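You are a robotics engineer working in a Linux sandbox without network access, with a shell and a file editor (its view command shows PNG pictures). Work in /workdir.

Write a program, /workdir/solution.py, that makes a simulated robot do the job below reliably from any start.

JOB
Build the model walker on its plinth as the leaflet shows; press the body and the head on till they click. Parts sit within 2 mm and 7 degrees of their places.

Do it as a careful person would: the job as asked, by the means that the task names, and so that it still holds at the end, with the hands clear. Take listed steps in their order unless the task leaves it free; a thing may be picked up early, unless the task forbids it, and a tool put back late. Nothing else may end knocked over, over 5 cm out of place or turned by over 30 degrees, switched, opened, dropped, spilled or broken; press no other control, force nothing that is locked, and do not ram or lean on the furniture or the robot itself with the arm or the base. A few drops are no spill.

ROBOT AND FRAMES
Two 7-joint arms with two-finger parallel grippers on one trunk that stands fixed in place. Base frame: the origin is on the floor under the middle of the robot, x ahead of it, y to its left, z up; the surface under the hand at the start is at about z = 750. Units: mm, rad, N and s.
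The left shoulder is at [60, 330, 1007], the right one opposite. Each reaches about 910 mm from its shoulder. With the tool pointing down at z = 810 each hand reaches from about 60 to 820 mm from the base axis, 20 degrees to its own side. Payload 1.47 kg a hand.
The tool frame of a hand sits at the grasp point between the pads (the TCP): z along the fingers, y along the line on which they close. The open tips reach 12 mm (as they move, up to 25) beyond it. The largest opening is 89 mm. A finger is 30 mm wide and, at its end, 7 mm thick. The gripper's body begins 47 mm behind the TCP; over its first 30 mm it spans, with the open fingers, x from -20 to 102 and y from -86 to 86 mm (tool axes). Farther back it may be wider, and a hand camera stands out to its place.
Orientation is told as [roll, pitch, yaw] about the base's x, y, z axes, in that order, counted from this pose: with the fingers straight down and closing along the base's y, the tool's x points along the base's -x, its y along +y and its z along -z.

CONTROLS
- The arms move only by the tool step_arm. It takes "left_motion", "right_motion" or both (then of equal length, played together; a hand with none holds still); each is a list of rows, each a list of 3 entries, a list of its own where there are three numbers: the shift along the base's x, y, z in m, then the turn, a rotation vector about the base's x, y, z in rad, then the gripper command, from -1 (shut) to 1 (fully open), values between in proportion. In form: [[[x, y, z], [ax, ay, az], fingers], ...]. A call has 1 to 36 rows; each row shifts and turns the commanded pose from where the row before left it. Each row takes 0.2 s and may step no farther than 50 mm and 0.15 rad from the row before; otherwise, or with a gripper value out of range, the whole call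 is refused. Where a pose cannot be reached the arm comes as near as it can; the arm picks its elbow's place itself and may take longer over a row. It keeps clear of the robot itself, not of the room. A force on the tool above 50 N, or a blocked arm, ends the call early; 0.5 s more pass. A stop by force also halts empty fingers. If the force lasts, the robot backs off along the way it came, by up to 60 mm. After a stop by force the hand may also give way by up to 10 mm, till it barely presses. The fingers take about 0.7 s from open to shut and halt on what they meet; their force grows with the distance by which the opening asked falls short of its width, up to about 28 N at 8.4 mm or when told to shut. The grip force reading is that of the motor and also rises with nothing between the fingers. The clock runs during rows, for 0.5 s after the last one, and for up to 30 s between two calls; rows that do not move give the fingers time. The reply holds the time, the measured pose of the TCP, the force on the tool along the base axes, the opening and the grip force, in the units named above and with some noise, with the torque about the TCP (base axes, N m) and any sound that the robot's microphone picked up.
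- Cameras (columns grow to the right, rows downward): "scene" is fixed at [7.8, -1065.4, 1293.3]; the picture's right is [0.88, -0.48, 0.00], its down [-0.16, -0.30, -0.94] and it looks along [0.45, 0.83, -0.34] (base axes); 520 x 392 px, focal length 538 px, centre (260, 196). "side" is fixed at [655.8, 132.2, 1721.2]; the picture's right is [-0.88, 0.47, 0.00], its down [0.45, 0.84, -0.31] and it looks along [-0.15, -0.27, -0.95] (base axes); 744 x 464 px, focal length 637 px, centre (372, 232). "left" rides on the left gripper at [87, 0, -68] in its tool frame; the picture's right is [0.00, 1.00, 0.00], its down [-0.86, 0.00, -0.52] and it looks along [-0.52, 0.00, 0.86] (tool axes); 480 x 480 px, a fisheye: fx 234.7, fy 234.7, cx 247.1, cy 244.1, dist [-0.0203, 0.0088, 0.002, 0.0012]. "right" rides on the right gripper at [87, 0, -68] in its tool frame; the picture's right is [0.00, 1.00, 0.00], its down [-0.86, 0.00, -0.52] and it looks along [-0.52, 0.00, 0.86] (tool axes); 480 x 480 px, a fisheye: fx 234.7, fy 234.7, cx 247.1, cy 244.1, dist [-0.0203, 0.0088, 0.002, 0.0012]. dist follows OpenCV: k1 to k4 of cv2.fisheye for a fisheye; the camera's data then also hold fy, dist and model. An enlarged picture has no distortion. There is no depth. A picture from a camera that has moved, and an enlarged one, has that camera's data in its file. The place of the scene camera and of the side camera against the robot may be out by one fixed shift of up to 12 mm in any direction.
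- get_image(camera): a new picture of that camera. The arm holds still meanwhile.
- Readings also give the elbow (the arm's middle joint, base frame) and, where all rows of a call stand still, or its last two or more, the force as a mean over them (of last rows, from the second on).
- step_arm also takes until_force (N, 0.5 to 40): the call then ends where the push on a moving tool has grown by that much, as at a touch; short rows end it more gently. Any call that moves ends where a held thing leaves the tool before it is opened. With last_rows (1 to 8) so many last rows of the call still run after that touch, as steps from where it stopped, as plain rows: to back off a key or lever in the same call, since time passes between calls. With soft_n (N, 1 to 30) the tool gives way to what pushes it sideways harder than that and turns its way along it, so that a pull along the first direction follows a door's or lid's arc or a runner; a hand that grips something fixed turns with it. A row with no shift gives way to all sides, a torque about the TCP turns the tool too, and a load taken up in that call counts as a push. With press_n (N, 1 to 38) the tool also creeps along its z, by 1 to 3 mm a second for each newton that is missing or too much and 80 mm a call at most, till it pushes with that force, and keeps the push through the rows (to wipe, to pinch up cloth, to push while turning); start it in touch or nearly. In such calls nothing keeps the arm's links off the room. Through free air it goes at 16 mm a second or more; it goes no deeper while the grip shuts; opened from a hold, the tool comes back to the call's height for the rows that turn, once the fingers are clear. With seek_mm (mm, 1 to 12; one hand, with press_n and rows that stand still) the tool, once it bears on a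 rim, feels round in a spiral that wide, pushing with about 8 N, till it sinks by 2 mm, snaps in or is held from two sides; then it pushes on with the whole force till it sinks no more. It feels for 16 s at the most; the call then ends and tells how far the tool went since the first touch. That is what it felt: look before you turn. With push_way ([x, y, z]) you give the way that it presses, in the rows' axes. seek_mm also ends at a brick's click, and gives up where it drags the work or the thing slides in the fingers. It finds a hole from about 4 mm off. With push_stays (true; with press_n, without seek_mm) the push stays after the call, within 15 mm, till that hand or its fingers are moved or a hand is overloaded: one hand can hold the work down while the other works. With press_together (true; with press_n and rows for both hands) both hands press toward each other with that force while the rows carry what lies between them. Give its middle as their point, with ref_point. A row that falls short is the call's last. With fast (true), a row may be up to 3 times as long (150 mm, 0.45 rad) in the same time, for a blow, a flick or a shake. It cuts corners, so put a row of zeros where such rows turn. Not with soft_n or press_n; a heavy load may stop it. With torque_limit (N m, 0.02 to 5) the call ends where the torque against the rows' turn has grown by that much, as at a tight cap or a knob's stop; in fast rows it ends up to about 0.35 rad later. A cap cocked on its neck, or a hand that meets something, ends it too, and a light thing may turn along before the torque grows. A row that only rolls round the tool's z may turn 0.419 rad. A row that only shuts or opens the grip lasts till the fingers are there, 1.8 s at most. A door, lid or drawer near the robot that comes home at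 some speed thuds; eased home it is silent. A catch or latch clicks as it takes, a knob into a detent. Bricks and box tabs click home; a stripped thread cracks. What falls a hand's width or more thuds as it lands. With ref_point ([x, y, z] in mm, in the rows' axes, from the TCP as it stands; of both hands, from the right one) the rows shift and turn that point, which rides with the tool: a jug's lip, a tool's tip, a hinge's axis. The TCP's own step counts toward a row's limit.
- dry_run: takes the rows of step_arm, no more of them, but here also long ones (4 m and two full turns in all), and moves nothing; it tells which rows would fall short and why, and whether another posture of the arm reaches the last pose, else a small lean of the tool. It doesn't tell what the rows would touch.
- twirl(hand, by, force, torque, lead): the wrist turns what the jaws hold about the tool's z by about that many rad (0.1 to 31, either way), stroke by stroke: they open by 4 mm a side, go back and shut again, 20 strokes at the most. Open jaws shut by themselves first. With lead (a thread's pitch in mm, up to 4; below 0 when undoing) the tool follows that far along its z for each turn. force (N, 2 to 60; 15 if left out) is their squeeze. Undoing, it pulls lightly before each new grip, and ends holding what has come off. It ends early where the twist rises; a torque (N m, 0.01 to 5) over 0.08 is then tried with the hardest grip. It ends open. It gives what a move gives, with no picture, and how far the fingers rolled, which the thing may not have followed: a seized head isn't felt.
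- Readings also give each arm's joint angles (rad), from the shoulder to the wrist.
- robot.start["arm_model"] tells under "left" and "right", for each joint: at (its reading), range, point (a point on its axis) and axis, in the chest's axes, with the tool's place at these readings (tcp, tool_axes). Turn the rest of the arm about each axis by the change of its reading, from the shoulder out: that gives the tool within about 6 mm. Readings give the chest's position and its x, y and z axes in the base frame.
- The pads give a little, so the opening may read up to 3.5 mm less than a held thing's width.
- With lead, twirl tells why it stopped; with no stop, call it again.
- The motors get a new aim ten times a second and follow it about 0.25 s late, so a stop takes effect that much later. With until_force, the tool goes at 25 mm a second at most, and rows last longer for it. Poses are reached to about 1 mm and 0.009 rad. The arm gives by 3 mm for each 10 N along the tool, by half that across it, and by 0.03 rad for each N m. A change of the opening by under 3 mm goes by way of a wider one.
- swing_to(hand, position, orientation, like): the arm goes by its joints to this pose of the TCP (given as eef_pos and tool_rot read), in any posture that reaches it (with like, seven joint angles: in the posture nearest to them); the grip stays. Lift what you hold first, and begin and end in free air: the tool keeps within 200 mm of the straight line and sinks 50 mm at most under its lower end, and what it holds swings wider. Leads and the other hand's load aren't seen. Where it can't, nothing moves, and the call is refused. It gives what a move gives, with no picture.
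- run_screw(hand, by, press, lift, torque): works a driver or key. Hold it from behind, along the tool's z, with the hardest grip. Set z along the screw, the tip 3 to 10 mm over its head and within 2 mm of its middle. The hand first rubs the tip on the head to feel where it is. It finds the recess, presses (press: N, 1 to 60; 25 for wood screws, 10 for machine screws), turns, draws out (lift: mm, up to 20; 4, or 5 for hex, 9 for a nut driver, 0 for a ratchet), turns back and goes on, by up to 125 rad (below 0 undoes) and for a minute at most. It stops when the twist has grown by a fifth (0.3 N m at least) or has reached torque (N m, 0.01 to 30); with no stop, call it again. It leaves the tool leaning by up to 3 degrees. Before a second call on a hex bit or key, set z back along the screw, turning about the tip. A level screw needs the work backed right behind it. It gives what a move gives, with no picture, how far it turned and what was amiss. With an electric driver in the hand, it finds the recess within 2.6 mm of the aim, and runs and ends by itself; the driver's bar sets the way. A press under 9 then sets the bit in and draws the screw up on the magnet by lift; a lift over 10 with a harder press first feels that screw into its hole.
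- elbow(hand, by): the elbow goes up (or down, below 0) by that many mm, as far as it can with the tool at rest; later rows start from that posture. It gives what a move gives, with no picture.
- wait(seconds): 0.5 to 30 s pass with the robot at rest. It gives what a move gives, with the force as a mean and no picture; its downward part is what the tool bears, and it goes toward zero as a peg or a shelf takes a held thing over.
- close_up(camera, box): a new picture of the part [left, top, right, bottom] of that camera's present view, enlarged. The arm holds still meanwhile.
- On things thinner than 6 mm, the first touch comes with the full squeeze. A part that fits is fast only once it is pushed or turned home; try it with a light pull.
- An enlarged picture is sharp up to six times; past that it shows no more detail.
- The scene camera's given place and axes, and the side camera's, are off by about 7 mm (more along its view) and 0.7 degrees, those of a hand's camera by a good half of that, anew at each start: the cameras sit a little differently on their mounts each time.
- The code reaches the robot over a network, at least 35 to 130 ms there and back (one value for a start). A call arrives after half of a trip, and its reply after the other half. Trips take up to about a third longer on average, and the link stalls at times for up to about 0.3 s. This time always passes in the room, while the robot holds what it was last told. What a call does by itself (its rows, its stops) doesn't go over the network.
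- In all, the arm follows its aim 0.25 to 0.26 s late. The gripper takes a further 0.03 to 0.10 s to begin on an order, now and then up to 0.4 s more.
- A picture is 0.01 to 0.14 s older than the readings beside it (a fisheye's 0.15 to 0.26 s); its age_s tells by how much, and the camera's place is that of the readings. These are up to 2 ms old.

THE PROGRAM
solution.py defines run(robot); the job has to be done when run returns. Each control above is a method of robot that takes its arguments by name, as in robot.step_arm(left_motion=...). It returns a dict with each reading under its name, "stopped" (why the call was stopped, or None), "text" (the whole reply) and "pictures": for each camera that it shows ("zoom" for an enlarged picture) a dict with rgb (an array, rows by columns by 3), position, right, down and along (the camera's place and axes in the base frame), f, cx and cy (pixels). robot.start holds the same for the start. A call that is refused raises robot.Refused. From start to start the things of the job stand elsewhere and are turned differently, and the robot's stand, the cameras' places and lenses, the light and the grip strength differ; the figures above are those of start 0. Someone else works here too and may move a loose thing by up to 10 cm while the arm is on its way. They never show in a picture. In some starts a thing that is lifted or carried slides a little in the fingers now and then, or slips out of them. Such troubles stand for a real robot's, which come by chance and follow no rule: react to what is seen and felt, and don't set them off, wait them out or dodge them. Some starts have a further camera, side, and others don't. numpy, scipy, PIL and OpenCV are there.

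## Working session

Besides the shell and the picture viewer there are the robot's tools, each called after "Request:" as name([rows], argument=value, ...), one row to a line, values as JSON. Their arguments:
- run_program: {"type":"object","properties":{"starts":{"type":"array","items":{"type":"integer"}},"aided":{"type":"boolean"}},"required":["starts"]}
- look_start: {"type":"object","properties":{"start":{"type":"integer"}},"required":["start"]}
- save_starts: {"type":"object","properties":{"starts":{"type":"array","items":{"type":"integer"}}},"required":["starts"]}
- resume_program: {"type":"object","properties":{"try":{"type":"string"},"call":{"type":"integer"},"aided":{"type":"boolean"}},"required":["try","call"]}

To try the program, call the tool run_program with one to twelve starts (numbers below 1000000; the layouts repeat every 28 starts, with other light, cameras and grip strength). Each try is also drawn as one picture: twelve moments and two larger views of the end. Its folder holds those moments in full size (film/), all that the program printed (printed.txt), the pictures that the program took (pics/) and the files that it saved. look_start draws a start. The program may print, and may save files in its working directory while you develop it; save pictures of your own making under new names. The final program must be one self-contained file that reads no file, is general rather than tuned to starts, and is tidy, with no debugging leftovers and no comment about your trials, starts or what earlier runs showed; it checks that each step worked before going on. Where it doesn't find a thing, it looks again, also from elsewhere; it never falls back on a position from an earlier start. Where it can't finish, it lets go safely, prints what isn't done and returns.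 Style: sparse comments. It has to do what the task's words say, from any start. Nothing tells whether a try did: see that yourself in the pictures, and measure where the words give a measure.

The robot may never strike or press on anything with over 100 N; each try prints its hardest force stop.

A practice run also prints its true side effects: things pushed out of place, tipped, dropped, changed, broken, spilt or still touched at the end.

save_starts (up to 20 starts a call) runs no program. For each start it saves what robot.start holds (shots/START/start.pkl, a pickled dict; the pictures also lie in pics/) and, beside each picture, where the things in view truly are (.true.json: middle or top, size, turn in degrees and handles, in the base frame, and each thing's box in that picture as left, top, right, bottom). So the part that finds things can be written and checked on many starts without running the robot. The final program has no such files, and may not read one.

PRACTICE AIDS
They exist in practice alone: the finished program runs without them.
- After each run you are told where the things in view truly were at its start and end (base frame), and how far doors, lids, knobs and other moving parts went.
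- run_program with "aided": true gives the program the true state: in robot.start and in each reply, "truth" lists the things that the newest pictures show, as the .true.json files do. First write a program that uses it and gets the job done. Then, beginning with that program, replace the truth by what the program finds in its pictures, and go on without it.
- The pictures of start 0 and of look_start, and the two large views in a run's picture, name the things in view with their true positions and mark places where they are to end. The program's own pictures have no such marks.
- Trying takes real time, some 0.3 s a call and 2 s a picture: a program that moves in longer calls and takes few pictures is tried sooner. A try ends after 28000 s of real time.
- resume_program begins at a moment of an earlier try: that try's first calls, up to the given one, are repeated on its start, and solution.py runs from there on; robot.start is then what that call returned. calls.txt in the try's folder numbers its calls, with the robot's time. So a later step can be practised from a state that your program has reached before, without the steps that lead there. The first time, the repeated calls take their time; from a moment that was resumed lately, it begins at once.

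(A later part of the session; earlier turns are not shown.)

```bash
cd /workdir; cat src/f_fit.py src/g_find.py src/h_room.py
```

```text
# ---------------------------------------------------------------- fitting shapes to pictures

ROUGH = (4, 4, 3, 3, 2, 1.2, .7)        # how far edges are sought, round by round


def nudged(T, step, centre):
    return shifted(turned(T, step[3:6], centre), step[:3])


def offset(A, B, shape):
    """The shift and turn about the shape's middle that take pose A to pose B."""
    return np.r_[apply(B, shape.centre) - apply(A, shape.centre), rotvec(B[:3, :3] @ A[:3, :3].T)]


def unhidden(view, points, others):
    seen = view.covers(points)
    far = np.linalg.norm(points - view.origin, axis=1)
    for other in others:
        if len(points) and in_line(other, view.origin, points.mean(0), np.ptp(points, axis=0).max()):
            seen &= paint(other.shape, other.pose, view.origin, points)[1] > far - 1
    return seen


def outline(shape, T, view, others=()):
    """Edge points that a view should show: place, outward normal, direction, colours inside and outside."""
    origin, edges = apply(inv(T), view.origin), shape.edges
    rays = unit(edges[:, :3] - origin)
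    a, b = (rays * edges[:, 6:9]).sum(1), (rays * edges[:, 9:12]).sum(1)
    keep = (a * b < 0) | ((a < -.15) & (b < -.15) & shape.sharp)
    keep &= np.abs((rays * edges[:, 3:6]).sum(1)) < .97
    edges, rays, rim = edges[keep], rays[keep], (a * b < 0)[keep]
    points, solid = edges[:, :3], edges[:, 12].astype(int)
    far = np.linalg.norm(points - origin, axis=1)
    out = unit(np.cross(rays, edges[:, 3:6]))
    out *= np.sign((out * (edges[:, 6:9] + edges[:, 9:12])).sum(1) + 1e-9)[:, None]
    depth, hit = (v.reshape(2, -1) for v in
                  shape.cast(origin, unit(np.vstack([points - .25 * out, points + .25 * out]) - origin)))
    inner, outer = shape.colours[hit]
    step = (depth[1] > far - .5) & ((outer != inner) | (depth[1] > far + 2.5))
    keep = (hit[0] == solid) & np.where(rim, step, (hit[1] == solid) & (np.abs(depth[0] - far) < 2))
    keep[keep] = unhidden(view, apply(T, points[keep]), others)
    R = T[:3, :3].T
    return apply(T, points[keep]), out[keep] @ R, edges[keep, 3:6] @ R, inner[keep], outer[keep]


def find_edges(view, edges, reach):
    """How far outward of each expected point the picture has its edge, and how clear that is."""
    points, out, along, inner, outer = edges
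    grain = view.grain(points.mean(0))
    step = max(grain, reach / 16)
    n = max(2, round(reach / step))
    s = np.arange(-n - 3, n + 4) * step
    uv = view.project(points)
    across, sideways = view.project(points + out) - uv, unit(view.project(points + along) - uv)
    line = uv[:, None] + s[:, None] * across[:, None]
    profile = sum(view.colours(line + k * sideways[:, None]) for k in (-1.5, 0, 1.5)) / 3
    slope = np.linalg.norm(profile[:, 3:-1] - profile[:, 1:-3], axis=2)
    clear = np.tanh(slope / (profile[:, 2:-2].mean(2) + 40) / .22)[:, 1:-1]
    own = np.take_along_axis(colour_odds(profile), inner[:, None, None], 2)[..., 0]
    before, beyond = np.maximum(own[:, :-6], own[:, 1:-5]), np.minimum(own[:, 6:], own[:, 5:-1])
    fits = np.where((inner >= PLAIN)[:, None], .5, (.2 + .8 * before) * (1 - .6 * beyond * (inner != outer)[:, None]))
    peak = (slope[:, 1:-1] >= slope[:, 2:]) & (slope[:, 1:-1] > slope[:, :-2])
    merit = peak * clear * fits
    rows, best = np.arange(len(uv)), (merit * np.exp(-1.4 * (s[3:-3] / (n * step)) ** 2)).argmax(1)
    low, top, high = (slope[rows, best + k] for k in range(3))
    fine = np.clip(.5 * (low - high) / np.minimum(low - 2 * top + high, -1e-6), -.5, .5)
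    return s[best + 3] + fine * step, merit[rows, best] * clear[rows, best], grain


def edge_terms(shape, T, view, reach, others=()):
    """Normal equations for a shift and turn of the shape and for the camera's zoom, from one view."""
    edges = outline(shape, T, view, others)
    points, out = edges[:2]
    if len(points) < 8:
        return np.zeros((7, 7)), np.zeros(7)
    miss, weight, grain = find_edges(view, edges, reach)
    axis, to = view.pose[:3, 2], points - view.origin
    J = np.c_[out, np.cross(points - apply(T, shape.centre), out), -(to @ axis) * (out @ axis)]
    weight = weight / (1 + (miss / max(reach / 4, .6 * grain, .12)) ** 2) / (.15 ** 2 + (.7 * grain) ** 2 + (reach / 8) ** 2)
    return J.T @ (J * weight[:, None]), J.T @ (weight * miss)


def slackness(view):
    return np.diag(np.repeat([view.eye.doubt, view.eye.doubt / 300], 3) ** 2)


def fit(shape, T, views, reaches, others=(), prior=None):
    """Moves a shape onto its edges in the views, each of which may be a little out.

    prior(T) gives further normal equations. Returns the pose and the pose as each view has it."""
    slack = np.zeros((len(views), 6))
    for reach in reaches:
        centre = apply(T, shape.centre)
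        H, g = prior(T) if prior else (0, 0)
        H, g, terms = H + np.diag(np.repeat([.02, .02 * 20 ** 2], 3)), g + np.zeros(6), []
        for view, own in zip(views, slack):
            Hv, gv = edge_terms(shape, nudged(T, own, centre), view, reach, others)
            Hv, gv, S = Hv[:6, :6], gv[:6] + Hv[:6, :6] @ own, slackness(view)
            soft = np.linalg.inv(np.eye(6) + Hv @ S)
            H, g = H + soft @ Hv, g + soft @ gv
            terms.append((S @ soft, Hv, gv))
        step = np.linalg.solve(H, g)
        slack = np.array([give @ (gv - Hv @ step) for give, Hv, gv in terms])
        T = nudged(T, step, centre)
    return T, [nudged(T, own, apply(T, shape.centre)) for own in slack]


def edge_support(shape, T, view, others=()):
    """For each edge point that a view should show, how well the picture bears it out (0 to 1)."""
    edges = outline(shape, T, view, others)
    if len(edges[0]) < 8:
        return np.zeros(0)
    miss, weight, grain = find_edges(view, edges, .8)
    return np.minimum(1, 2 * weight) * np.exp(-.5 * (miss / max(.25, .8 * grain)) ** 2)


def calibrate(things):
    """Learns how the cameras truly sit from things that were seen from several sides."""
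    eyes = list(dict.fromkeys(view.eye for thing in things for view in thing.views))
    size = 7 * len(eyes) + 6 * len(things)
    sightings = []
    for k, thing in enumerate(things):
        for view in thing.views:
            T = thing.pose
            if view.eye.doubt > 1:
                patch = Patch(view, thing.centre, thing.shape.radius + 25, 2)
                T = align(thing.shape, T, [patch], lattice(*[(way, 24, 1) for way in patch.axes.T[:2]]))[0]
            T = fit(thing.shape, T, [view], (3, 2, 1.2, .7, .5, .5))[1][0]
            support = edge_support(thing.shape, T, view)
            if len(support) > 40 and support.mean() > .45:
                sightings.append((k, view, inv(view.pose) @ T, view.eye.zoom, *edge_terms(thing.shape, T, view, .5)))
    slack, trust = np.diag(np.r_[[.3] * 3, [.001] * 3, 0] ** 2), np.ones(len(sightings))
    for turn in range(5):
        H, g = np.eye(size) * 1e-6, np.zeros(size)
        for e, eye in enumerate(eyes):
            stiff = np.r_[[5.] * 3, [.007] * 3, .007] ** -2
            H[7 * e:7 * e + 7, 7 * e:7 * e + 7] += np.diag(stiff)
            g[7 * e:7 * e + 7] -= stiff * np.r_[eye.error[:3, 3], rotvec(eye.error), eye.zoom - 1]
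        for i, (k, view, seen, zoom, Hv, gv) in enumerate(sightings):
            thing, R, e, t = things[k], view.pose[:3, :3], 7 * eyes.index(view.eye), 7 * len(eyes) + 6 * k
            J = np.zeros((7, size))
            J[:6, t:t + 6], J[:3, e:e + 3], J[3:6, e + 3:e + 6], J[6, e + 6] = np.eye(6), -R, -R, 1
            J[:3, e + 3:e + 6] = np.cross(thing.centre - view.origin, R.T).T
            miss = np.r_[offset(thing.pose, view.pose @ seen, thing.shape), zoom - view.eye.zoom]
            soft = np.linalg.inv(np.eye(7) + Hv @ slack)
            if turn > 1:
                trust[i] = 1 / (1 + miss @ soft @ Hv @ miss / 30)
            H += trust[i] * J.T @ soft @ Hv @ J
            g += trust[i] * J.T @ soft @ (gv + Hv @ miss)
        step = np.linalg.solve(H, g)
        for eye, own in zip(eyes, step[:7 * len(eyes)].reshape(-1, 7)):
            eye.error, eye.zoom = eye.error @ pose(own[:3], rot(own[3:6])), eye.zoom + own[6]
        for thing, own in zip(things, step[7 * len(eyes):].reshape(-1, 6)):
            thing.pose = nudged(thing.pose, own, thing.centre)
    spread = np.sqrt(np.diag(np.linalg.inv(H)))
    for e, eye in enumerate(eyes):
        eye.doubt = max(.4, spread[7 * e:7 * e + 3].max())


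# ---------------------------------------------------------------- telling parts and their poses

class Thing:
    def __init__(self, kind, T, views=()):
        self.kind, self.shape, self.pose, self.views = kind, SHAPES[kind], T, list(views)
        self.rivals = []

    @property
    def centre(self):
        return apply(self.pose, self.shape.centre)


ASPECTS = [arc(way, Z) for way in sphere(260)]
CUBE_TURNS = Rotation.create_group('O').as_matrix()
HALF_TURNS = Rotation.create_group('D2').as_matrix()
SPAN = 14       # pixels from the middle to the rim of a template
ROUND = np.hypot(*np.mgrid[-SPAN:SPAN + 1, -SPAN:SPAN + 1]) <= SPAN


@functools.lru_cache(None)
def templates(kind):
    """A part's colours as seen from all round, and which colours these are."""
    shape = SHAPES[kind]
    used = sorted(set(shape.colours) - {-1})
    grid = np.argwhere(ROUND)[:, ::-1] - SPAN
    grid = np.c_[grid * shape.radius / SPAN, np.zeros(len(grid))]
    images = [paint(shape, pose(-R @ shape.centre, R), -500 * Z, grid)[0] for R in ASPECTS]
    return (np.array(images)[:, None] == np.array(used)[:, None]).reshape(len(ASPECTS), -1).astype(np.float32), used


def guesses(kind, patch, count=4):
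    """The best distinct poses of a part near the middle of a patch, with their gains."""
    shape, (images, used) = SHAPES[kind], templates(kind)
    size = shape.radius / SPAN
    stride = max(1, round(3 / size))
    n = SPAN + 4 * stride
    gain = cv2.GaussianBlur(patch.gain[..., used], (0, 0), .5 * size / patch.step) * (size / patch.step) ** 2
    rolls, scores = [rot(Z * a) for a in np.arange(28) * 2 * math.pi / 28], []
    for roll in rolls:
        A = roll[:2, :2] * size / patch.step
        warp = np.c_[A, patch.n - A @ (n, n)]
        image = np.array([cv2.warpAffine(gain[..., c], warp, (2 * n + 1,) * 2, flags=cv2.INTER_LINEAR | cv2.WARP_INVERSE_MAP)
                          for c in range(len(used))])
        windows = np.lib.stride_tricks.sliding_window_view(image, ROUND.shape, (1, 2))[:, ::stride, ::stride]
        scores.append(windows.transpose(1, 2, 0, 3, 4)[..., ROUND].reshape(81, -1) @ images.T)
    scores = np.array(scores)
    where, best, found = scores.argmax(1), scores.max(1), []
    for r, a in zip(*np.unravel_index(np.argsort(-best, axis=None)[:200], best.shape)):
        R = patch.axes @ rolls[r] @ ASPECTS[a]
        if all(gap(pose(R=R), T)[1] > .5 for _, T in found):
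            shift = np.array([where[r, a] % 9 - 4, where[r, a] // 9 - 4, 0]) * size * stride
            found.append((best[r, a], pose(patch.centre + patch.axes @ rolls[r] @ shift - R @ shape.centre, R)))
            if len(found) == count:
                break
    return found


def anchor(shape, T0, shift, turn):
    """A prior that holds a shape near a pose."""
    stiff = np.diag(np.r_[np.ones(3) * shift, np.ones(3) * turn] ** -2)
    return lambda T: (stiff, stiff @ offset(T, T0, shape))


def judge(thing, others=()):
    """Rates a pose: its merit for comparing, and the shares of its area and edges that the views bear out."""
    shape, gain, area, edges = thing.shape, 0, 0, []
    for view in thing.views:
        T = fit(shape, thing.pose, [view], (1.5, .7), others, anchor(shape, thing.pose, .5, .002))[1][0]
        part, whole = Patch(view, thing.centre, shape.radius, shape.radius / 30, others).score(shape, T)
        gain, area = gain + part, area + whole
        edges.append(edge_support(shape, T, view, others))
    edges = np.concatenate(edges)
    thing.merit = gain + 3 * shape.step * (edges - .4).sum()
    thing.area, thing.agreement = area, (gain / (area + 60), edges.sum() / (len(edges) + 5))
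    return thing


def credible(thing):
    return thing.agreement[0] > .6 and thing.agreement[1] > .5


def alike(a, b, within=.3):
    return a.kind == b.kind and gap(a.pose, b.pose)[1] < within


def best_of(things, likelihood):
    """The likeliest of some readings of one thing, with the others as its rivals."""
    for thing in things:
        thing.merit -= abs(thing.merit) * (1 - likelihood(thing.shape, thing.pose))
    best, *rest = sorted(things, key=lambda t: -t.merit)
    best.rivals = [t for t in rest if t.merit > .7 * best.merit and not alike(t, best)]
    return best


def levelled(shape, T):
    """The nearest pose in which one of the part's axes is upright."""
    up = T[:3, np.abs(T[2, :3]).argmax()]
    return turned(T, rotvec(arc(up * np.sign(up[2]), Z)), apply(T, shape.centre))


def twins(thing):
    """Other poses, and the other arm, that look much like a thing."""
    for kind in ('claw', 'drill') if thing.kind in ('claw', 'drill') else (thing.kind,):
        for R in CUBE_TURNS if kind == 'head' else HALF_TURNS:
            R = thing.pose[:3, :3] @ R
            yield kind, pose(thing.centre - R @ SHAPES[kind].centre, R)


def recognise(kinds, centre, views, others, likelihood):
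    """The part that best explains some views round a point, or None."""
    patches = [Patch(view, centre, max(SHAPES[kind].radius for kind in kinds) + 30, 1.5, others) for view in views]
    rough, things = [], []
    for patch in patches[:2]:
        found = sorted(((gain, kind, T) for kind in kinds for gain, T in guesses(kind, patch)), key=lambda f: -f[0])
        depths = lattice((patch.axes[:, 2], 36 * (len(views) > 1), 1.5), *[(way, 3, 1.5) for way in patch.axes.T[:2]])
        rough += [(kind, *align(SHAPES[kind], start, patches, depths))
                  for gain, kind, T in found[:14] if gain > max(60, .55 * found[0][0])
                  for start in (T, levelled(SHAPES[kind], T))]

    def weigh(candidates, count):
        tried = []
        for kind, T, gain in sorted(candidates, key=lambda c: -c[2] * likelihood(SHAPES[c[0]], c[1]) ** .5):
            if len(tried) < count and not any(alike(Thing(kind, T), other, .2) for other in tried):
                tried.append(Thing(kind, T))
                things.append(judge(Thing(kind, fit(SHAPES[kind], T, views, ROUGH, others)[0], views), others))

    weigh(rough, 8)
    near = lattice(*[(way, 12 * (len(views) > 1 or k < 2), 1) for k, way in enumerate(patches[0].axes.T)])
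    for _ in range(2 * bool(things)):
        best = max(things, key=lambda t: t.merit)
        close = [(kind, *align(SHAPES[kind], T, patches, near)) for kind, T in twins(best) if kind in kinds]
        weigh([twin for twin in close if twin[2] > .7 * max(t[2] for t in close)], 10)
        if max(t.merit for t in things) < best.merit + 100:
            break
    return best_of(things, likelihood) if things else None


def track(thing, views, others, slack=(3, .06)):
    """A thing as some views show it, if it is still about where it was."""
    shape = thing.shape
    patches = [Patch(view, thing.centre, shape.radius + 14, 1.2, others) for view in views]
    T = align(shape, thing.pose, patches, lattice(*[(way, 10, 1) for way in patches[0].axes.T[:2]]))[0]
    starts = [thing.pose, T] if gap(T, thing.pose)[0] > 2.5 else [thing.pose]
    found = [Thing(thing.kind, fit(shape, T, views, ROUGH + (.5,), others, anchor(shape, T, *slack))[0], views) for T in starts]
    return max((judge(t, others) for t in found), key=lambda t: t.merit)


# ---------------------------------------------------------------- the table and what is on it

TABLE_HEIGHT = 750
CELL = 4
MAP = np.stack(np.meshgrid(np.arange(260, 960, CELL), np.arange(-640, 640, CELL), [0.], indexing='ij'), -1)[:, :, 0]


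def balance_colours(view):
    """Takes the camera's colour cast from the bare table top."""
    points = (MAP[18:120:2, 40:-40:2] + TABLE_HEIGHT * Z).reshape(-1, 3)
    colours = view.colours(view.project(points[view.covers(points)][None]))[0]
    blue = colours[:, 2] / (colours[:, 0] + 1)
    wood = colours[np.abs(blue - np.percentile(blue, 35)) < .06]
    view.eye.balance = view.eye.balance * TABLE_COLOUR / np.median(wood, axis=0)


def from_above(view, height, others=()):
    """A view spread out on the map, and where it tells anything."""
    points = MAP + np.asarray(height)[..., None] * Z
    seen = unhidden(view, points.reshape(-1, 3), others).reshape(MAP.shape[:2])
    return view.colours(view.project(points)), seen


def find_sheet(kind, views, rim, edge_height, others=()):
    """Finds a white sheet by its rim, which is given as points with their inward directions."""
    slopes = []
    for view in views:
        colours, seen = from_above(view, TABLE_HEIGHT + edge_height)
        for other in others:
            seen &= other.shape.distance(apply(inv(other.pose), MAP.reshape(-1, 3) + other.centre[2] * Z)).reshape(seen.shape) > 6
        blue = cv2.GaussianBlur(np.log(colours[..., 2] + 10), (0, 0), .8)
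        slopes.append(np.array(np.gradient(blue)) * seen)
    slope = np.sum(slopes, axis=0)
    slope *= np.minimum(1, .15 / (np.linalg.norm(slope, axis=0) + 1e-6))
    best, n = (-np.inf, None), math.ceil(np.abs(rim[0]).max() * 1.2 / CELL)
    for yaw in np.radians(np.arange(-130, -50, 1.5)):
        points, inward = (v @ rot(Z * yaw).T for v in rim)
        kernel = np.zeros((2, 2 * n + 1, 2 * n + 1), np.float32)
        kernel[:, *(points[:, :2] / CELL + n).round().astype(int).T] = inward[:, :2].T
        score = sum(cv2.filter2D(s.astype(np.float32), -1, k, borderType=cv2.BORDER_CONSTANT) for s, k in zip(slope, kernel))
        if score.max() > best[0]:
            best = score.max(), pose(MAP.reshape(-1, 3)[score.argmax()] + TABLE_HEIGHT * Z, rot(Z * yaw))
    shape = SHAPES[kind]
    level = anchor(shape, best[1], (30, 30, .5), (1e-3, 1e-3, .1))
    return Thing(kind, fit(shape, best[1], views, (16, 12, 8, 5, 4), prior=level)[0], views)


def rim_of(*sides):
    """Points along straight sides, with the direction to their left."""
    ends = np.array(sides, float)
    ends = np.concatenate([ends, np.zeros((len(ends), 2, 1))], 2)
    points = [np.linspace(a, b, int(np.linalg.norm(b - a) / CELL)) for a, b in ends]
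    return np.vstack(points), np.vstack([np.tile(np.cross(Z, unit(b - a)), (len(p), 1)) for (a, b), p in zip(ends, points)])


BOARD_RIM = rim_of(*itertools.pairwise([(-240, -130), (240, -130), (240, 130), (-240, 130), (-240, -130)]))
LEAFLET_RIM = rim_of(*itertools.pairwise([(-210, 16), (-210, 0), (210, 0), (210, 16)]))


class Room:
    """What is known to be on the table."""

    def __init__(self):
        self.table, self.board, self.leaflet, self.fixtures, self.bare = TABLE_HEIGHT, None, None, [], None
        self.things = []

    def find_sheets(self, views):
        self.board = find_sheet('board', views, BOARD_RIM, 9)
        self.leaflet = find_sheet('leaflet', views, LEAFLET_RIM, 1, [self.board])
        self.table, self.fixtures = self.board.pose[2, 3], [self.board, Thing('stand', self.leaflet.pose)]
        bare = np.zeros(MAP.shape[:2], bool)
        for view in views:
            rgb, seen = from_above(view, self.table)
            bare |= seen & (colour_odds(rgb)[..., (WHITE, WOOD)].sum(-1) > .5)
        bare = cv2.morphologyEx(np.pad(bare, 20).astype(np.uint8), cv2.MORPH_CLOSE, np.ones((35, 35)))
        self.bare = cv2.distanceTransform(bare, cv2.DIST_L2, 3)[20:-20, 20:-20] * CELL

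    def besides(self, *things):
        return [t for t in self.things + [self.leaflet] if t not in things]

    def floor(self, points, margin=0):
        return self.table + 9 * (self.on_board(points) > -margin)

    def unrest(self, shape, T):
        """How far a pose would float above the floor, or (below zero) sink into it."""
        points = apply(T, shape.hull)
        return min(0, (points[:, 2] - self.floor(points, -4)).min()) + max(0, (points[:, 2] - self.floor(points, 4)).min())

    def likelihood(self, shape, T):
        off = self.unrest(shape, T)
        return np.interp(off, (-8, -2.5, 3, 10), (.5, 1, 1, .8))

    def clearance(self, tool, boxes, *skip):
        """How near some boxes that ride with a tool come to anything; 30 stands for more."""
        if not self.fixtures:
            return 30
        corners, back = apply(tool, box_corners(boxes)), inv(tool)
        least = min(30, (corners[:, 2] - self.floor(corners, 2)).min())
        for thing in self.things + self.fixtures:
            if least > 0 and thing not in skip:
                T = back @ thing.pose
                near = box_distances(boxes, apply(T, thing.shape.centre[None])) < thing.shape.radius + least
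                if thing in self.fixtures:
                    apart = thing.shape.distance(apply(inv(thing.pose), corners)).min()
                    least = min(least, apart, box_distances(boxes, apply(T, thing.shape.edges[:, :3])).min()) if apart < 70 else least
                elif near.any():
                    least = min(least, box_distances(boxes[near], apply(T, thing.shape.cloud)).min())
        return least

    def elbow_room(self, points, *skip):
        """How far places on the map are from things and from the table's rim."""
        room = map_coordinates(self.bare, ((points - MAP[0, 0]) / CELL)[:, :2].T, order=1)
        room = np.minimum(room, self.fixtures[1].shape.distance(apply(inv(self.leaflet.pose), points)))
        for thing in self.things:
            if thing not in skip:
                outline = apply(thing.pose, thing.shape.cloud[::8])[:, :2]
                room = np.minimum(room, cKDTree(outline).query(points[:, :2])[0])
        return room

    def on_board(self, points):
        """How far inside the board's rim points are; below zero outside."""
        return ((240, 130) - np.abs(apply(inv(self.board.pose), points)[..., :2])).min(-1)

    def spots(self, views, known=(), colours=(YELLOW, TEAL, RED, GREY), size=8):
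        """Places where all views show colours that no known thing explains, the clearest first."""
        height, maps = self.floor(MAP) + 11, []
        for view in views:
            rgb, seen = from_above(view, height, [*known, self.leaflet])
            maps.append(np.where(seen, colour_odds(rgb)[..., colours].sum(-1), np.nan))
        count = np.isfinite(maps).sum(0)
        strength = np.nan_to_num(np.fmin.reduce(maps)) * np.where(count < len(views), .6, 1)
        for thing in known:
            near = np.linalg.norm(MAP[..., :2] - thing.centre[:2], axis=-1) < thing.shape.radius + 5
            strength[near] *= thing.shape.distance(apply(inv(thing.pose), MAP[near] + height[near][:, None] * Z)) > 4
        across, behind, _ = apply(inv(self.leaflet.pose), MAP).transpose(2, 0, 1)
        strength[(behind > 35) & (np.abs(across) < 210 + behind / 2)] = 0
        strength = np.subtract(*(k * cv2.GaussianBlur(strength.astype(np.float32), (0, 0), blur / CELL)
                                 for k, blur in ((1, size), (.9, 5 * size))))
        peaks = (strength > .1) & (strength >= cv2.dilate(strength, np.ones((9, 9))))
        points = (MAP + (height + 6)[..., None] * Z)[peaks]
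        remote = np.linalg.norm((points[:, :2] - (580, 0)) / (420, 560), axis=1)
        return points[np.argsort(-strength[peaks] * np.exp(-2 * remote ** 6))]
```

```bash
cd /workdir; cat src/i_plan.py src/j_hand.py src/k_survey.py
```

```text
# ---------------------------------------------------------------- planning holds

PLAY = 12       # how much wider than a part the fingers open
HOVER = 70      # how far back the hand waits and looks
LIFT = (Z * 20, Z * 50)

Hold = collections.namedtuple('Hold', 'tool width flaw')
Plan = collections.namedtuple('Plan', 'cost hand hold goal final')


@functools.lru_cache(None)
def holds(kind):
    """Ways to hold a part between two facing sides, in families of one direction, each with its best first."""
    shape, families = SHAPES[kind], []
    points = shape.surface(1.3) - shape.mass_centre
    for axis, turn in itertools.product(range(3), np.arange(24) * math.pi / 12):
        R = rot(np.eye(3)[axis] * turn) @ np.roll(np.eye(3), axis - 1, 0)
        local, family = points @ R, []
        for across in range(-24, 25, 4):
            strip = local[np.abs(local[:, 0] - across) < 18]
            for depth in (8, 11, 14, 18, 23, 29) if len(strip) else ():
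                tip = strip[:, 2].min() + depth
                under = strip[strip[:, 2] < tip + 2]
                low, high = under[:, 1].min(), under[:, 1].max()
                pad = under[(np.abs(under[:, 0] - across) < 15) & (under[:, 2] < tip)]
                a, b = pad[pad[:, 1] < low + .9, ::2], pad[pad[:, 1] > high - .9, ::2]
                area, width = min(len(a), len(b)) * 1.3 ** 2, round(high - low, 1)
                if area < 20 or not 12 < width < WIDEST - PLAY or local[:, 2].min() < tip - 48:
                    continue
                first, last = np.maximum(a.min(0), b.min(0)), np.minimum(a.max(0), b.max(0))
                middle = (first + last) / 2
                if (last - first).min() > 3 and tip - first[1] > 4.5:
                    flaw = (25 / area + 3 / np.linalg.norm(last - first) + 2 / (tip - first[1])
                            + np.linalg.norm(middle) / 100 + abs(middle[0] - across) / 40)
                    family.append((flaw, shape.mass_centre + R @ (across, (low + high) / 2, tip - tip_reach(width)), width))
        family.sort(key=lambda f: f[0])
        families += [[Hold(pose(p, R * flip), width, flaw) for flaw, p, width in family]
                     for flip in ((1, 1, 1), (-1, -1, 1)) if family]
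    return families


@functools.lru_cache(None)
def rests(kind):
    """Poses in which a part lies firmly on a level floor at the origin, upright first."""
    shape, found = SHAPES[kind], [np.eye(4)]
    for plane in ConvexHull(shape.hull).equations:
        R = arc(plane[:3], -Z)
        T = pose(-plane[3] * Z - (R @ shape.mass_centre) * (1, 1, 0), R)
        points = apply(T, shape.hull)
        feet = points[points[:, 2] < .3, :2]
        if all(angle(T[2, :3], other[2, :3]) > .25 for other in found) and np.ptp(feet, axis=0).min() > 5:
            if ConvexHull(feet, qhull_options='QJ').equations[:, 2].max() < -.27 * apply(T, shape.mass_centre)[2]:
                found.append(T)
    return found


def backed(tool, by):
    return shifted(tool, -by * tool[:3, 2])


def slant(tool):
    return angle(tool[:3, 2], -Z)


class Site:
    """A pose at which a part is taken or left, and the way by which it comes or goes in the hand."""

    def __init__(self, room, thing, T, path=LIFT, steepest=1.15, weight=.8):
        self.room, self.thing, self.pose, self.path = room, thing, T, path
        self.steepest, self.weight, self.known = steepest, weight, {}

    def strain(self, hold):
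        lean = slant(self.pose @ hold.tool)
        return self.weight * lean ** 2 if lean < self.steepest else np.inf

    def stances(self, hold):
        tool = self.pose @ hold.tool
        return [tool] + [shifted(tool, d) for d in self.path] + [backed(tool, d) for d in (18, 40, HOVER)]

    def reaches(self, hand, hold):
        tool, *others = self.stances(hold)
        joints = hand.solve(tool)
        return joints is not None and all(hand.solve(others[k], joints) is not None for k in (len(self.path) - 1, -1))

    def tightness(self, hold):
        if id(hold) not in self.known:
            boxes, least = hand_boxes(hold.width + PLAY, hold.width), 30
            for tool in self.stances(hold):
                if least > 1.8:
                    least = min(least, self.room.clearance(tool, boxes, self.thing))
            self.known[id(hold)] = max(0, 6 - least) * .1 if least > 1.8 else np.inf
        return self.known[id(hold)]


def best_hold(hands, sites, families, limit=np.inf):
    """The cheapest hand and hold that serve all sites, as (cost, hand, hold); None if there is none within a limit."""
    best = None
    for strain, k in sorted((sum(site.strain(family[0]) for site in sites), k) for k, family in enumerate(families)):
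        family = families[k]
        if strain + family[0].flaw >= limit:
            continue
        able = [hand for hand in hands if all(site.reaches(hand, family[0]) for site in sites)]
        for hold in family if able else ():
            cost = strain + hold.flaw
            for site in sites:
                cost += site.tightness(hold) if cost < limit else 0
            if cost < limit:
                able.sort(key=lambda hand: np.linalg.norm(sites[0].pose[:3, 3] - hand.shoulder))
                for hand in able:
                    if all(site.reaches(hand, hold) for site in sites):
                        limit, best = cost, (cost, hand, hold)
                        break
    return best


def free_places(room, hands, thing, wish, space, reach=680):
    """Level places that both hands reach, with space round them, near a wished one."""
    points = MAP[::3, ::3].reshape(-1, 3)
    span = np.max([np.linalg.norm((points - hand.shoulder)[:, :2], axis=1) for hand in hands], axis=0)
    points, span = points[span < reach], span[span < reach]
    points[:, 2] = room.floor(points)
    radius = np.linalg.norm(thing.shape.hull[:, :2], axis=1).max() if thing.kind == 'plinth' else thing.shape.radius
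    gaps, rim = room.elbow_room(points, thing) - radius, room.on_board(points)
    cost = np.linalg.norm((points - wish)[:, :2], axis=1) / 300 + np.maximum(0, span - 620) / 40 + np.maximum(0, 440 - points[:, 0]) / 150 + np.maximum(0, 1 - gaps / space) * 2
    cost[(gaps < 8) | (np.abs(rim) < radius + 4) & (rim < 45)] = np.inf
    places = []
    while len(places) < 3 and np.isfinite(cost.min()):
        places.append(points[cost.argmin()])
        cost[np.linalg.norm(points - places[-1], axis=1) < 70] = np.inf
    return places


def set_downs(room, thing, places):
    """Sites at which a part could be set down, upright ones first, each with a small cost."""
    for rest in sorted(rests(thing.kind), key=tilt)[:1 if thing.kind == 'plinth' else None]:
        for rank, place in enumerate(places):
            for turn in sorted(np.arange(-11, 13) * math.pi / 12, key=abs):
                yaw = heading(thing.pose @ inv(rest)) + turn
                yield Site(room, thing, pose(place, rot(Z * yaw)) @ rest), .1 * abs(turn) + .1 * rank


def plan_move(room, hands, thing, target):
    """The next move that brings a part towards its target: straight there, or else to where it can be held better."""
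    start, families = Site(room, thing, thing.pose), holds(thing.kind)
    direct = best_hold(hands, (start, target), families)
    best = direct and Plan(*direct, target.pose, True)
    if direct and direct[0] < 1.8:
        return best
    takes = sorted(filter(None, (best_hold([hand], (start,), [family]) and (hand, family)
                                 for hand in hands for family in families)), key=lambda t: start.strain(t[1][0]))
    if not takes:
        return best
    places = free_places(room, hands, thing, (thing.centre + target.pose[:3, 3]) / 2, 90)
    for site, extra in set_downs(room, thing, places):
        upright = tilt(site.pose) < .01
        extra += 1.2 if upright else 4 + tilt(site.pose)
        for hand in hands:
            limit = best.cost - extra - .2 if best else np.inf
            found = best_hold([hand], (start, site), [family for h, family in takes if h is hand], limit)
            if found and (not upright or best_hold(hands, (site, target), families, 1.8)):
                best = Plan(found[0] + extra, *found[1:], site.pose, False)
    return best


def plan_plinth(room, hands, plinth):
    """A move that leaves the plinth level and in reach of both hands; None if it already is."""
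    middle = plinth.pose[:3, 3]
    rim = room.on_board(apply(plinth.pose, box(58, 42, 0)))
    firm = tilt(plinth.pose) < .03 and (room.on_board(middle) > 28 or rim.max() < 0)
    span = max(np.linalg.norm((middle - hand.shoulder)[:2]) for hand in hands)
    if firm and span < 650 and room.elbow_room(middle[None], plinth)[0] > 65:
        return None
    start, best = Site(room, plinth, plinth.pose), None
    for site, extra in set_downs(room, plinth, free_places(room, hands, plinth, middle, 30, 640)):
        found = best_hold(hands, (start, site), holds('plinth'), best.cost - 4 * extra if best else np.inf)
        if found:
            best = Plan(found[0] + 4 * extra, *found[1:], site.pose, False)
    return best


# ---------------------------------------------------------------- hands

# Where the left hand stands to look over the table, or to wait: x, y, z and yaw. The right one mirrors it.
STATIONS = [(560, 345, 1125, -1.57), (420, 260, 1090, -.9), (620, 290, 1080, -2.2)]
PARKED = (420, 500, 1090, -1.57)
HEADROOM = 88       # above the table, over any loose part


class Hand(Arm):
    def __init__(self, link, name, room):
        super().__init__(link, name)
        self.room, self.eye = room, Eye(self)
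        self.load, self.hold = None, None
        self.rng = np.random.default_rng(0)

    def station(self, x, y, z, yaw):
        return pose((x, y * self.side, z), rot(Z * yaw * self.side) @ rot(-Y * .17) @ DOWN)

    def boxes(self):
        boxes = hand_boxes(round(self.opening))
        if self.load:
            corners = apply(inv(self.hold.tool), self.load.shape.hull)
            boxes = np.vstack([boxes, [[corners.min(0), corners.max(0)]]])
        return boxes

    def check_load(self):
        """Keeps track of what is held; it is trouble if that has gone."""
        if self.load:
            self.load.pose = self.pose @ inv(self.hold.tool)
            if self.opening < min(9, self.hold.width - 5):
                kind, self.load = self.load.kind, None
                raise Trouble(f'the {kind} has left the fingers')

    def raised(self, T, rise):
        """Joint angles for a pose lifted, and drawn in as far as the reach demands."""
        inward = unit((self.shoulder - T[:3, 3]) * (1, 1, 0))
        return next((q for pull in range(0, 200, 20)
                     if (q := self.solve(shifted(T, rise * Z + pull * inward))) is not None), None)

    def route(self, T):
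        """Joint angles to pass through on a clear way to a pose."""
        ends, boxes = (self.pose, T), self.boxes()
        corners, spare = box_corners(boxes), [self.room.clearance(end, boxes) - 1.5 for end in ends]

        def clear(a, b):
            count = 3 + int(np.abs((b - a) * (40, 40, 30, 30, 15, 20, 8)).max())
            for joints in np.linspace(a, b, count):
                tool = self.forward(joints)[0]
                away = [np.linalg.norm(apply(tool, corners) - apply(end, corners), axis=1).min() for end in ends]
                afar = min(np.linalg.norm((tool - end)[:2, 3]) for end in ends) > 60
                if afar and apply(tool, corners)[:, 2].min() < self.room.table + HEADROOM:
                    return False
                if self.room.clearance(tool, boxes) < min(22, *(s + .12 * d for s, d in zip(spare, away))):
                    return False
            return True

        start, goal = self.read('joint angles'), self.solve(T)
        if goal is None:
            raise Trouble('a pose is out of reach')
        rises = (45, 90, 140, 200)
        leaving, coming = ([q] + [via for rise in rises if (via := self.raised(end, rise)) is not None and clear(q, via)]
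                           for q, end in zip((start, goal), ends))
        for i, j in sorted(itertools.product(range(len(leaving)), range(len(coming))), key=sum):
            if clear(leaving[i], coming[j]):
                return [leaving[i]] * (i > 0) + [coming[j]] * (j > 0) + [goal]
        raise Trouble('there is no clear way')

    def travel(self, T):
        far, turn = gap(self.pose, T)
        if far > 3 or turn > .03:
            try:
                for joints in self.route(T):
                    self.swing(joints)
            finally:
                self.check_load()

    def settle(self, T):
        """Goes straight to a nearby pose, to within half a millimetre if it can."""
        for _ in range(4):
            far, turn = gap(self.pose, T, (0, 0, 40))
            if far < .45 and turn < .01:
                return
            stopped = self.move(T, speed=60, rest=2)
            self.check_load()
            if stopped:
                raise Trouble('the hand met something')

    def vantages(self, point, near, far, steep=.5, count=250):
        """Free poses from which the camera sees a point, each with the camera's place."""
        mount, boxes, rng = self.eye.mount, self.boxes(), self.rng
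        corners = box_corners(boxes)
        for _ in range(count):
            R = rot(np.r_[rng.normal(0, .3, 2), 0]) @ rot(Z * rng.uniform(-math.pi, math.pi)) @ DOWN
            way = R @ mount[:3, :3] @ unit([rng.uniform(-.4, .4), rng.uniform(-.5, .05), 1])
            origin = point - way * rng.uniform(near, far)
            T = pose(origin - R @ mount[:3, 3], R)
            if (way[2] < -steep and apply(T, corners)[:, 2].min() > self.room.table + 125
                    and self.room.clearance(T, boxes) > 29 and self.solve(T) is not None):
                yield T, origin


# ---------------------------------------------------------------- looking round

def stage(numbers):
    """The name of the shape that some of the leaflet's parts make together."""
    name = 'plinth' + ''.join(str(k) for k in sorted(numbers) if k)
    if name not in SHAPES:
        SHAPES[name] = Shape([(colour, solid + STEPS[k].place) for k in numbers
                              for colour, solid in zip(SHAPES[STEPS[k].kind].colours, SHAPES[STEPS[k].kind].solids)], 2.5)
    return name


def sure(thing):
    return bool(thing) and credible(thing) and all(thing.merit > rival.merit + 240 for rival in thing.rivals)


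class Scout:
    """Finds the plinth and the parts, and tells how the model stands."""

    def __init__(self, robot):
        self.link, self.room = Link(robot), Room()
        self.hands = [Hand(self.link, name, self.room) for name in ('left', 'right')]
        self.built = {}         # by the number of the leaflet's step

    def use(self, hand):
        for other in self.hands:
            if other is not hand:
                other.travel(other.station(*PARKED))
        return hand

    def glances(self, station):
        for hand in sorted(self.hands, key=lambda hand: hand.pose[1, 3] * hand.side):
            hand.travel(hand.station(*station))
        return [hand.eye.glance() for hand in self.hands]

    def looks(self, point, size):
        """Enlarged pictures of a point from where the hands stand, the nearer first."""
        able = [hand for hand in self.hands if hand.eye.sees(hand.pose, point, 10, hand.opening)]
        return sorted((hand.eye.look(point, size) for hand in able), key=lambda view: np.linalg.norm(view.origin - point))

    def look_afresh(self, point, size, views, hands=None, span=(190, 300), steep=.5, others=()):
        """An enlarged picture of a point from a side that earlier views do not show."""
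        def appeal(option):
            hand, (T, origin) = option
            hidden = any(np.isfinite(paint(t.shape, t.pose, origin, point + sphere(9) * size / 8)[1]).any() for t in others)
            return (min([angle(origin - point, view.origin - point) for view in views] + [1.3]) - hidden
                    - np.linalg.norm(origin - point) / 400 - .15 * (gap(hand.pose, hand.station(*PARKED))[0] < 50))

        options = [(hand, option) for hand in hands or self.hands for option in hand.vantages(point, *span, steep)]
        if not options:
            options = [(hand, option) for hand in hands or self.hands for option in hand.vantages(point, 300, 560, .4)]
        if not options:
            raise Trouble('there is no place to look from')
        hand, (T, _) = max(options, key=appeal)
        self.use(hand).travel(T)
        return hand.eye.look(point, size)

    def learn_cameras(self):
        """Takes the cameras' colour cast from the table, and how they sit from the plinth seen from all round."""
        for station in STATIONS:
            views = self.glances(station)
            for view in views:
                balance_colours(view)
            self.room.find_sheets(views)
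            for spot in self.room.spots(views, colours=(CLAY,), size=24)[:3]:
                views = self.looks(spot, 220)
                found = (recognise(['plinth'], spot, [view], (), lambda shape, T: 1) for view in views)
                plinth = next(filter(sure, found), None)
                if plinth:
                    plinth.views = views
                    for hand in self.hands:
                        for _ in range(4):
                            plinth.views.append(self.look_round(hand, plinth))
                    calibrate([plinth])
                    calibrate([plinth])
                    if judge(plinth).agreement[0] > .7 and max(hand.eye.doubt for hand in self.hands) < 1.2:
                        return
                    raise Trouble('the pictures of the plinth do not agree')
        raise Trouble('the plinth is not to be seen')

    def look_round(self, hand, thing):
        """A picture of a thing with the camera turned as unlike its earlier ones as may be."""
        earlier, point = [view for view in thing.views if view.eye is hand.eye], thing.centre

        def appeal(option):
            T, origin = option
            unlike = [gap(T, view.tool)[1] + angle(origin - point, view.origin - point) for view in earlier]
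            return min(unlike, default=0) - np.linalg.norm(origin - point) / 300

        options = list(hand.vantages(point, 230, 420, count=400)) or list(hand.vantages(point, 400, 650, .4, 600))
        if options:
            self.use(hand).travel(max(options, key=appeal)[0])
        return hand.eye.look(point, 2.6 * thing.shape.radius)

    def loose(self, kind=None):
        return [t for t in self.room.things if t not in self.built.values() and kind in (None, t.kind)]

    def missing(self):
        wanted = collections.Counter(step.kind for step in STEPS[1:])
        return list(wanted - collections.Counter(thing.kind for thing in self.room.things))

    def survey(self):
        """Brings what is known of the table up to date."""
        room = self.room
        for station in STATIONS:
            views = self.glances(station)
            if station is STATIONS[0]:
                room.find_sheets(views)
            for thing in self.loose():
                patches = [Patch(view, thing.centre, thing.shape.radius, 2, room.besides(thing)) for view in views]
                gain, area = np.sum([patch.score(thing.shape, thing.pose) for patch in patches], axis=0)
                if gain < .25 * area:
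                    room.things.remove(thing)
            if self.find_model(views):
                self.find_parts(views)
                if not self.missing():
                    return

    def find_model(self, glances):
        """Finds the plinth and checks what stands on it."""
        room, built = self.room, self.built
        if built and self.review(self.looks(*self.extent())):
            return True
        numbers = sorted(built) or [0]
        room.things, self.built = self.loose(), {}
        for spot in room.spots(glances, room.things, (CLAY,), 24)[:3]:
            views = self.looks(spot + Z * 40 * (len(numbers) > 1), 280)
            for count in range(len(numbers), 0, -1) if views else ():
                kind = stage(numbers[:count])
                found = recognise([kind], spot + Z * (SHAPES[kind].centre[2] - 17), views, room.besides(), room.likelihood)
                if sure(found):
                    self.built = {k: Thing(STEPS[k].kind, found.pose @ pose(STEPS[k].place)) for k in numbers}
                    room.things += self.built.values()
                    return self.review(views)
        self.built = built
        room.things += built.values()
        return False

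    def extent(self):
        """The middle and the size of the model as it stands."""
        shape = SHAPES[stage(self.built)]
        return apply(self.built[0].pose, shape.centre), 2.3 * shape.radius

    def review(self, views):
        """Measures the model's parts and gives up those that are no longer on it; false if the plinth has gone."""
        for k, thing in sorted(self.built.items()):
            carried = all(parent in self.built for parent in STEPS[k].parents)
            seen = track(thing, views, self.room.besides(thing)) if views and carried else None
            if seen and (credible(seen) or (k and seen.area < 250)):
                thing.pose = seen.pose if credible(seen) else self.place_of(k)
                if not k or self.misfit(k)[0] < STEPS[k].travel and self.misfit(k)[1] < .3:
                    continue
            if not k:
                return False
            self.room.things.remove(self.built.pop(k))
        return True

    def place_of(self, k):
        """Where a part belongs, going by the parts that carry it."""
        places = [self.built[p].pose @ pose(np.subtract(STEPS[k].place, STEPS[p].place)) for p in STEPS[k].parents]
        turn = self.built[0].pose[:3, :3] if len(places) > 1 else places[0][:3, :3]
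        return pose(np.mean([T[:3, 3] for T in places], axis=0), turn)

    def misfit(self, k):
        return gap(self.built[k].pose, self.place_of(k), self.built[k].shape.centre)

    def find_parts(self, glances):
        """Looks at every spot that may be a part: from where the hands stand, then, in doubt, from near by."""
        room, doubtful, tried = self.room, [], []
        while self.missing() and len(tried) < 16:
            fresh = [spot for spot in room.spots(glances, room.things) if all(np.linalg.norm(spot - old) > 25 for old in tried)]
            if not fresh or len(doubtful) > len(self.missing()) + 3:
                break
            tried.append(fresh[0])
            views = self.looks(fresh[0], 150)
            thing = views and recognise(list(PARTS), fresh[0], views, room.besides(), room.likelihood)
            if sure(thing) and len(views) > 1 and thing.kind in self.missing() and thing.agreement[0] > .7:
                room.things.append(thing)
            elif thing and thing.agreement[0] > .2:
                doubtful.append(thing)
        for thing in sorted(doubtful, key=lambda t: -t.agreement[0]):
            point, views = thing.centre, thing.views
            for extra in range(4):
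                if not self.missing() or any(np.linalg.norm(t.centre - point) < 18 for t in room.things):
                    break
                if extra:
                    views = [self.look_afresh(point, 115, views, others=room.besides())] + views
                thing = recognise(self.missing(), point, views, room.besides(), room.likelihood)
                if not thing or thing.agreement[0] < .3:
                    break
                point = thing.centre
                if len(views) > 1 and (sure(thing) or extra == 3 and credible(thing)):
                    room.things.append(thing)
```

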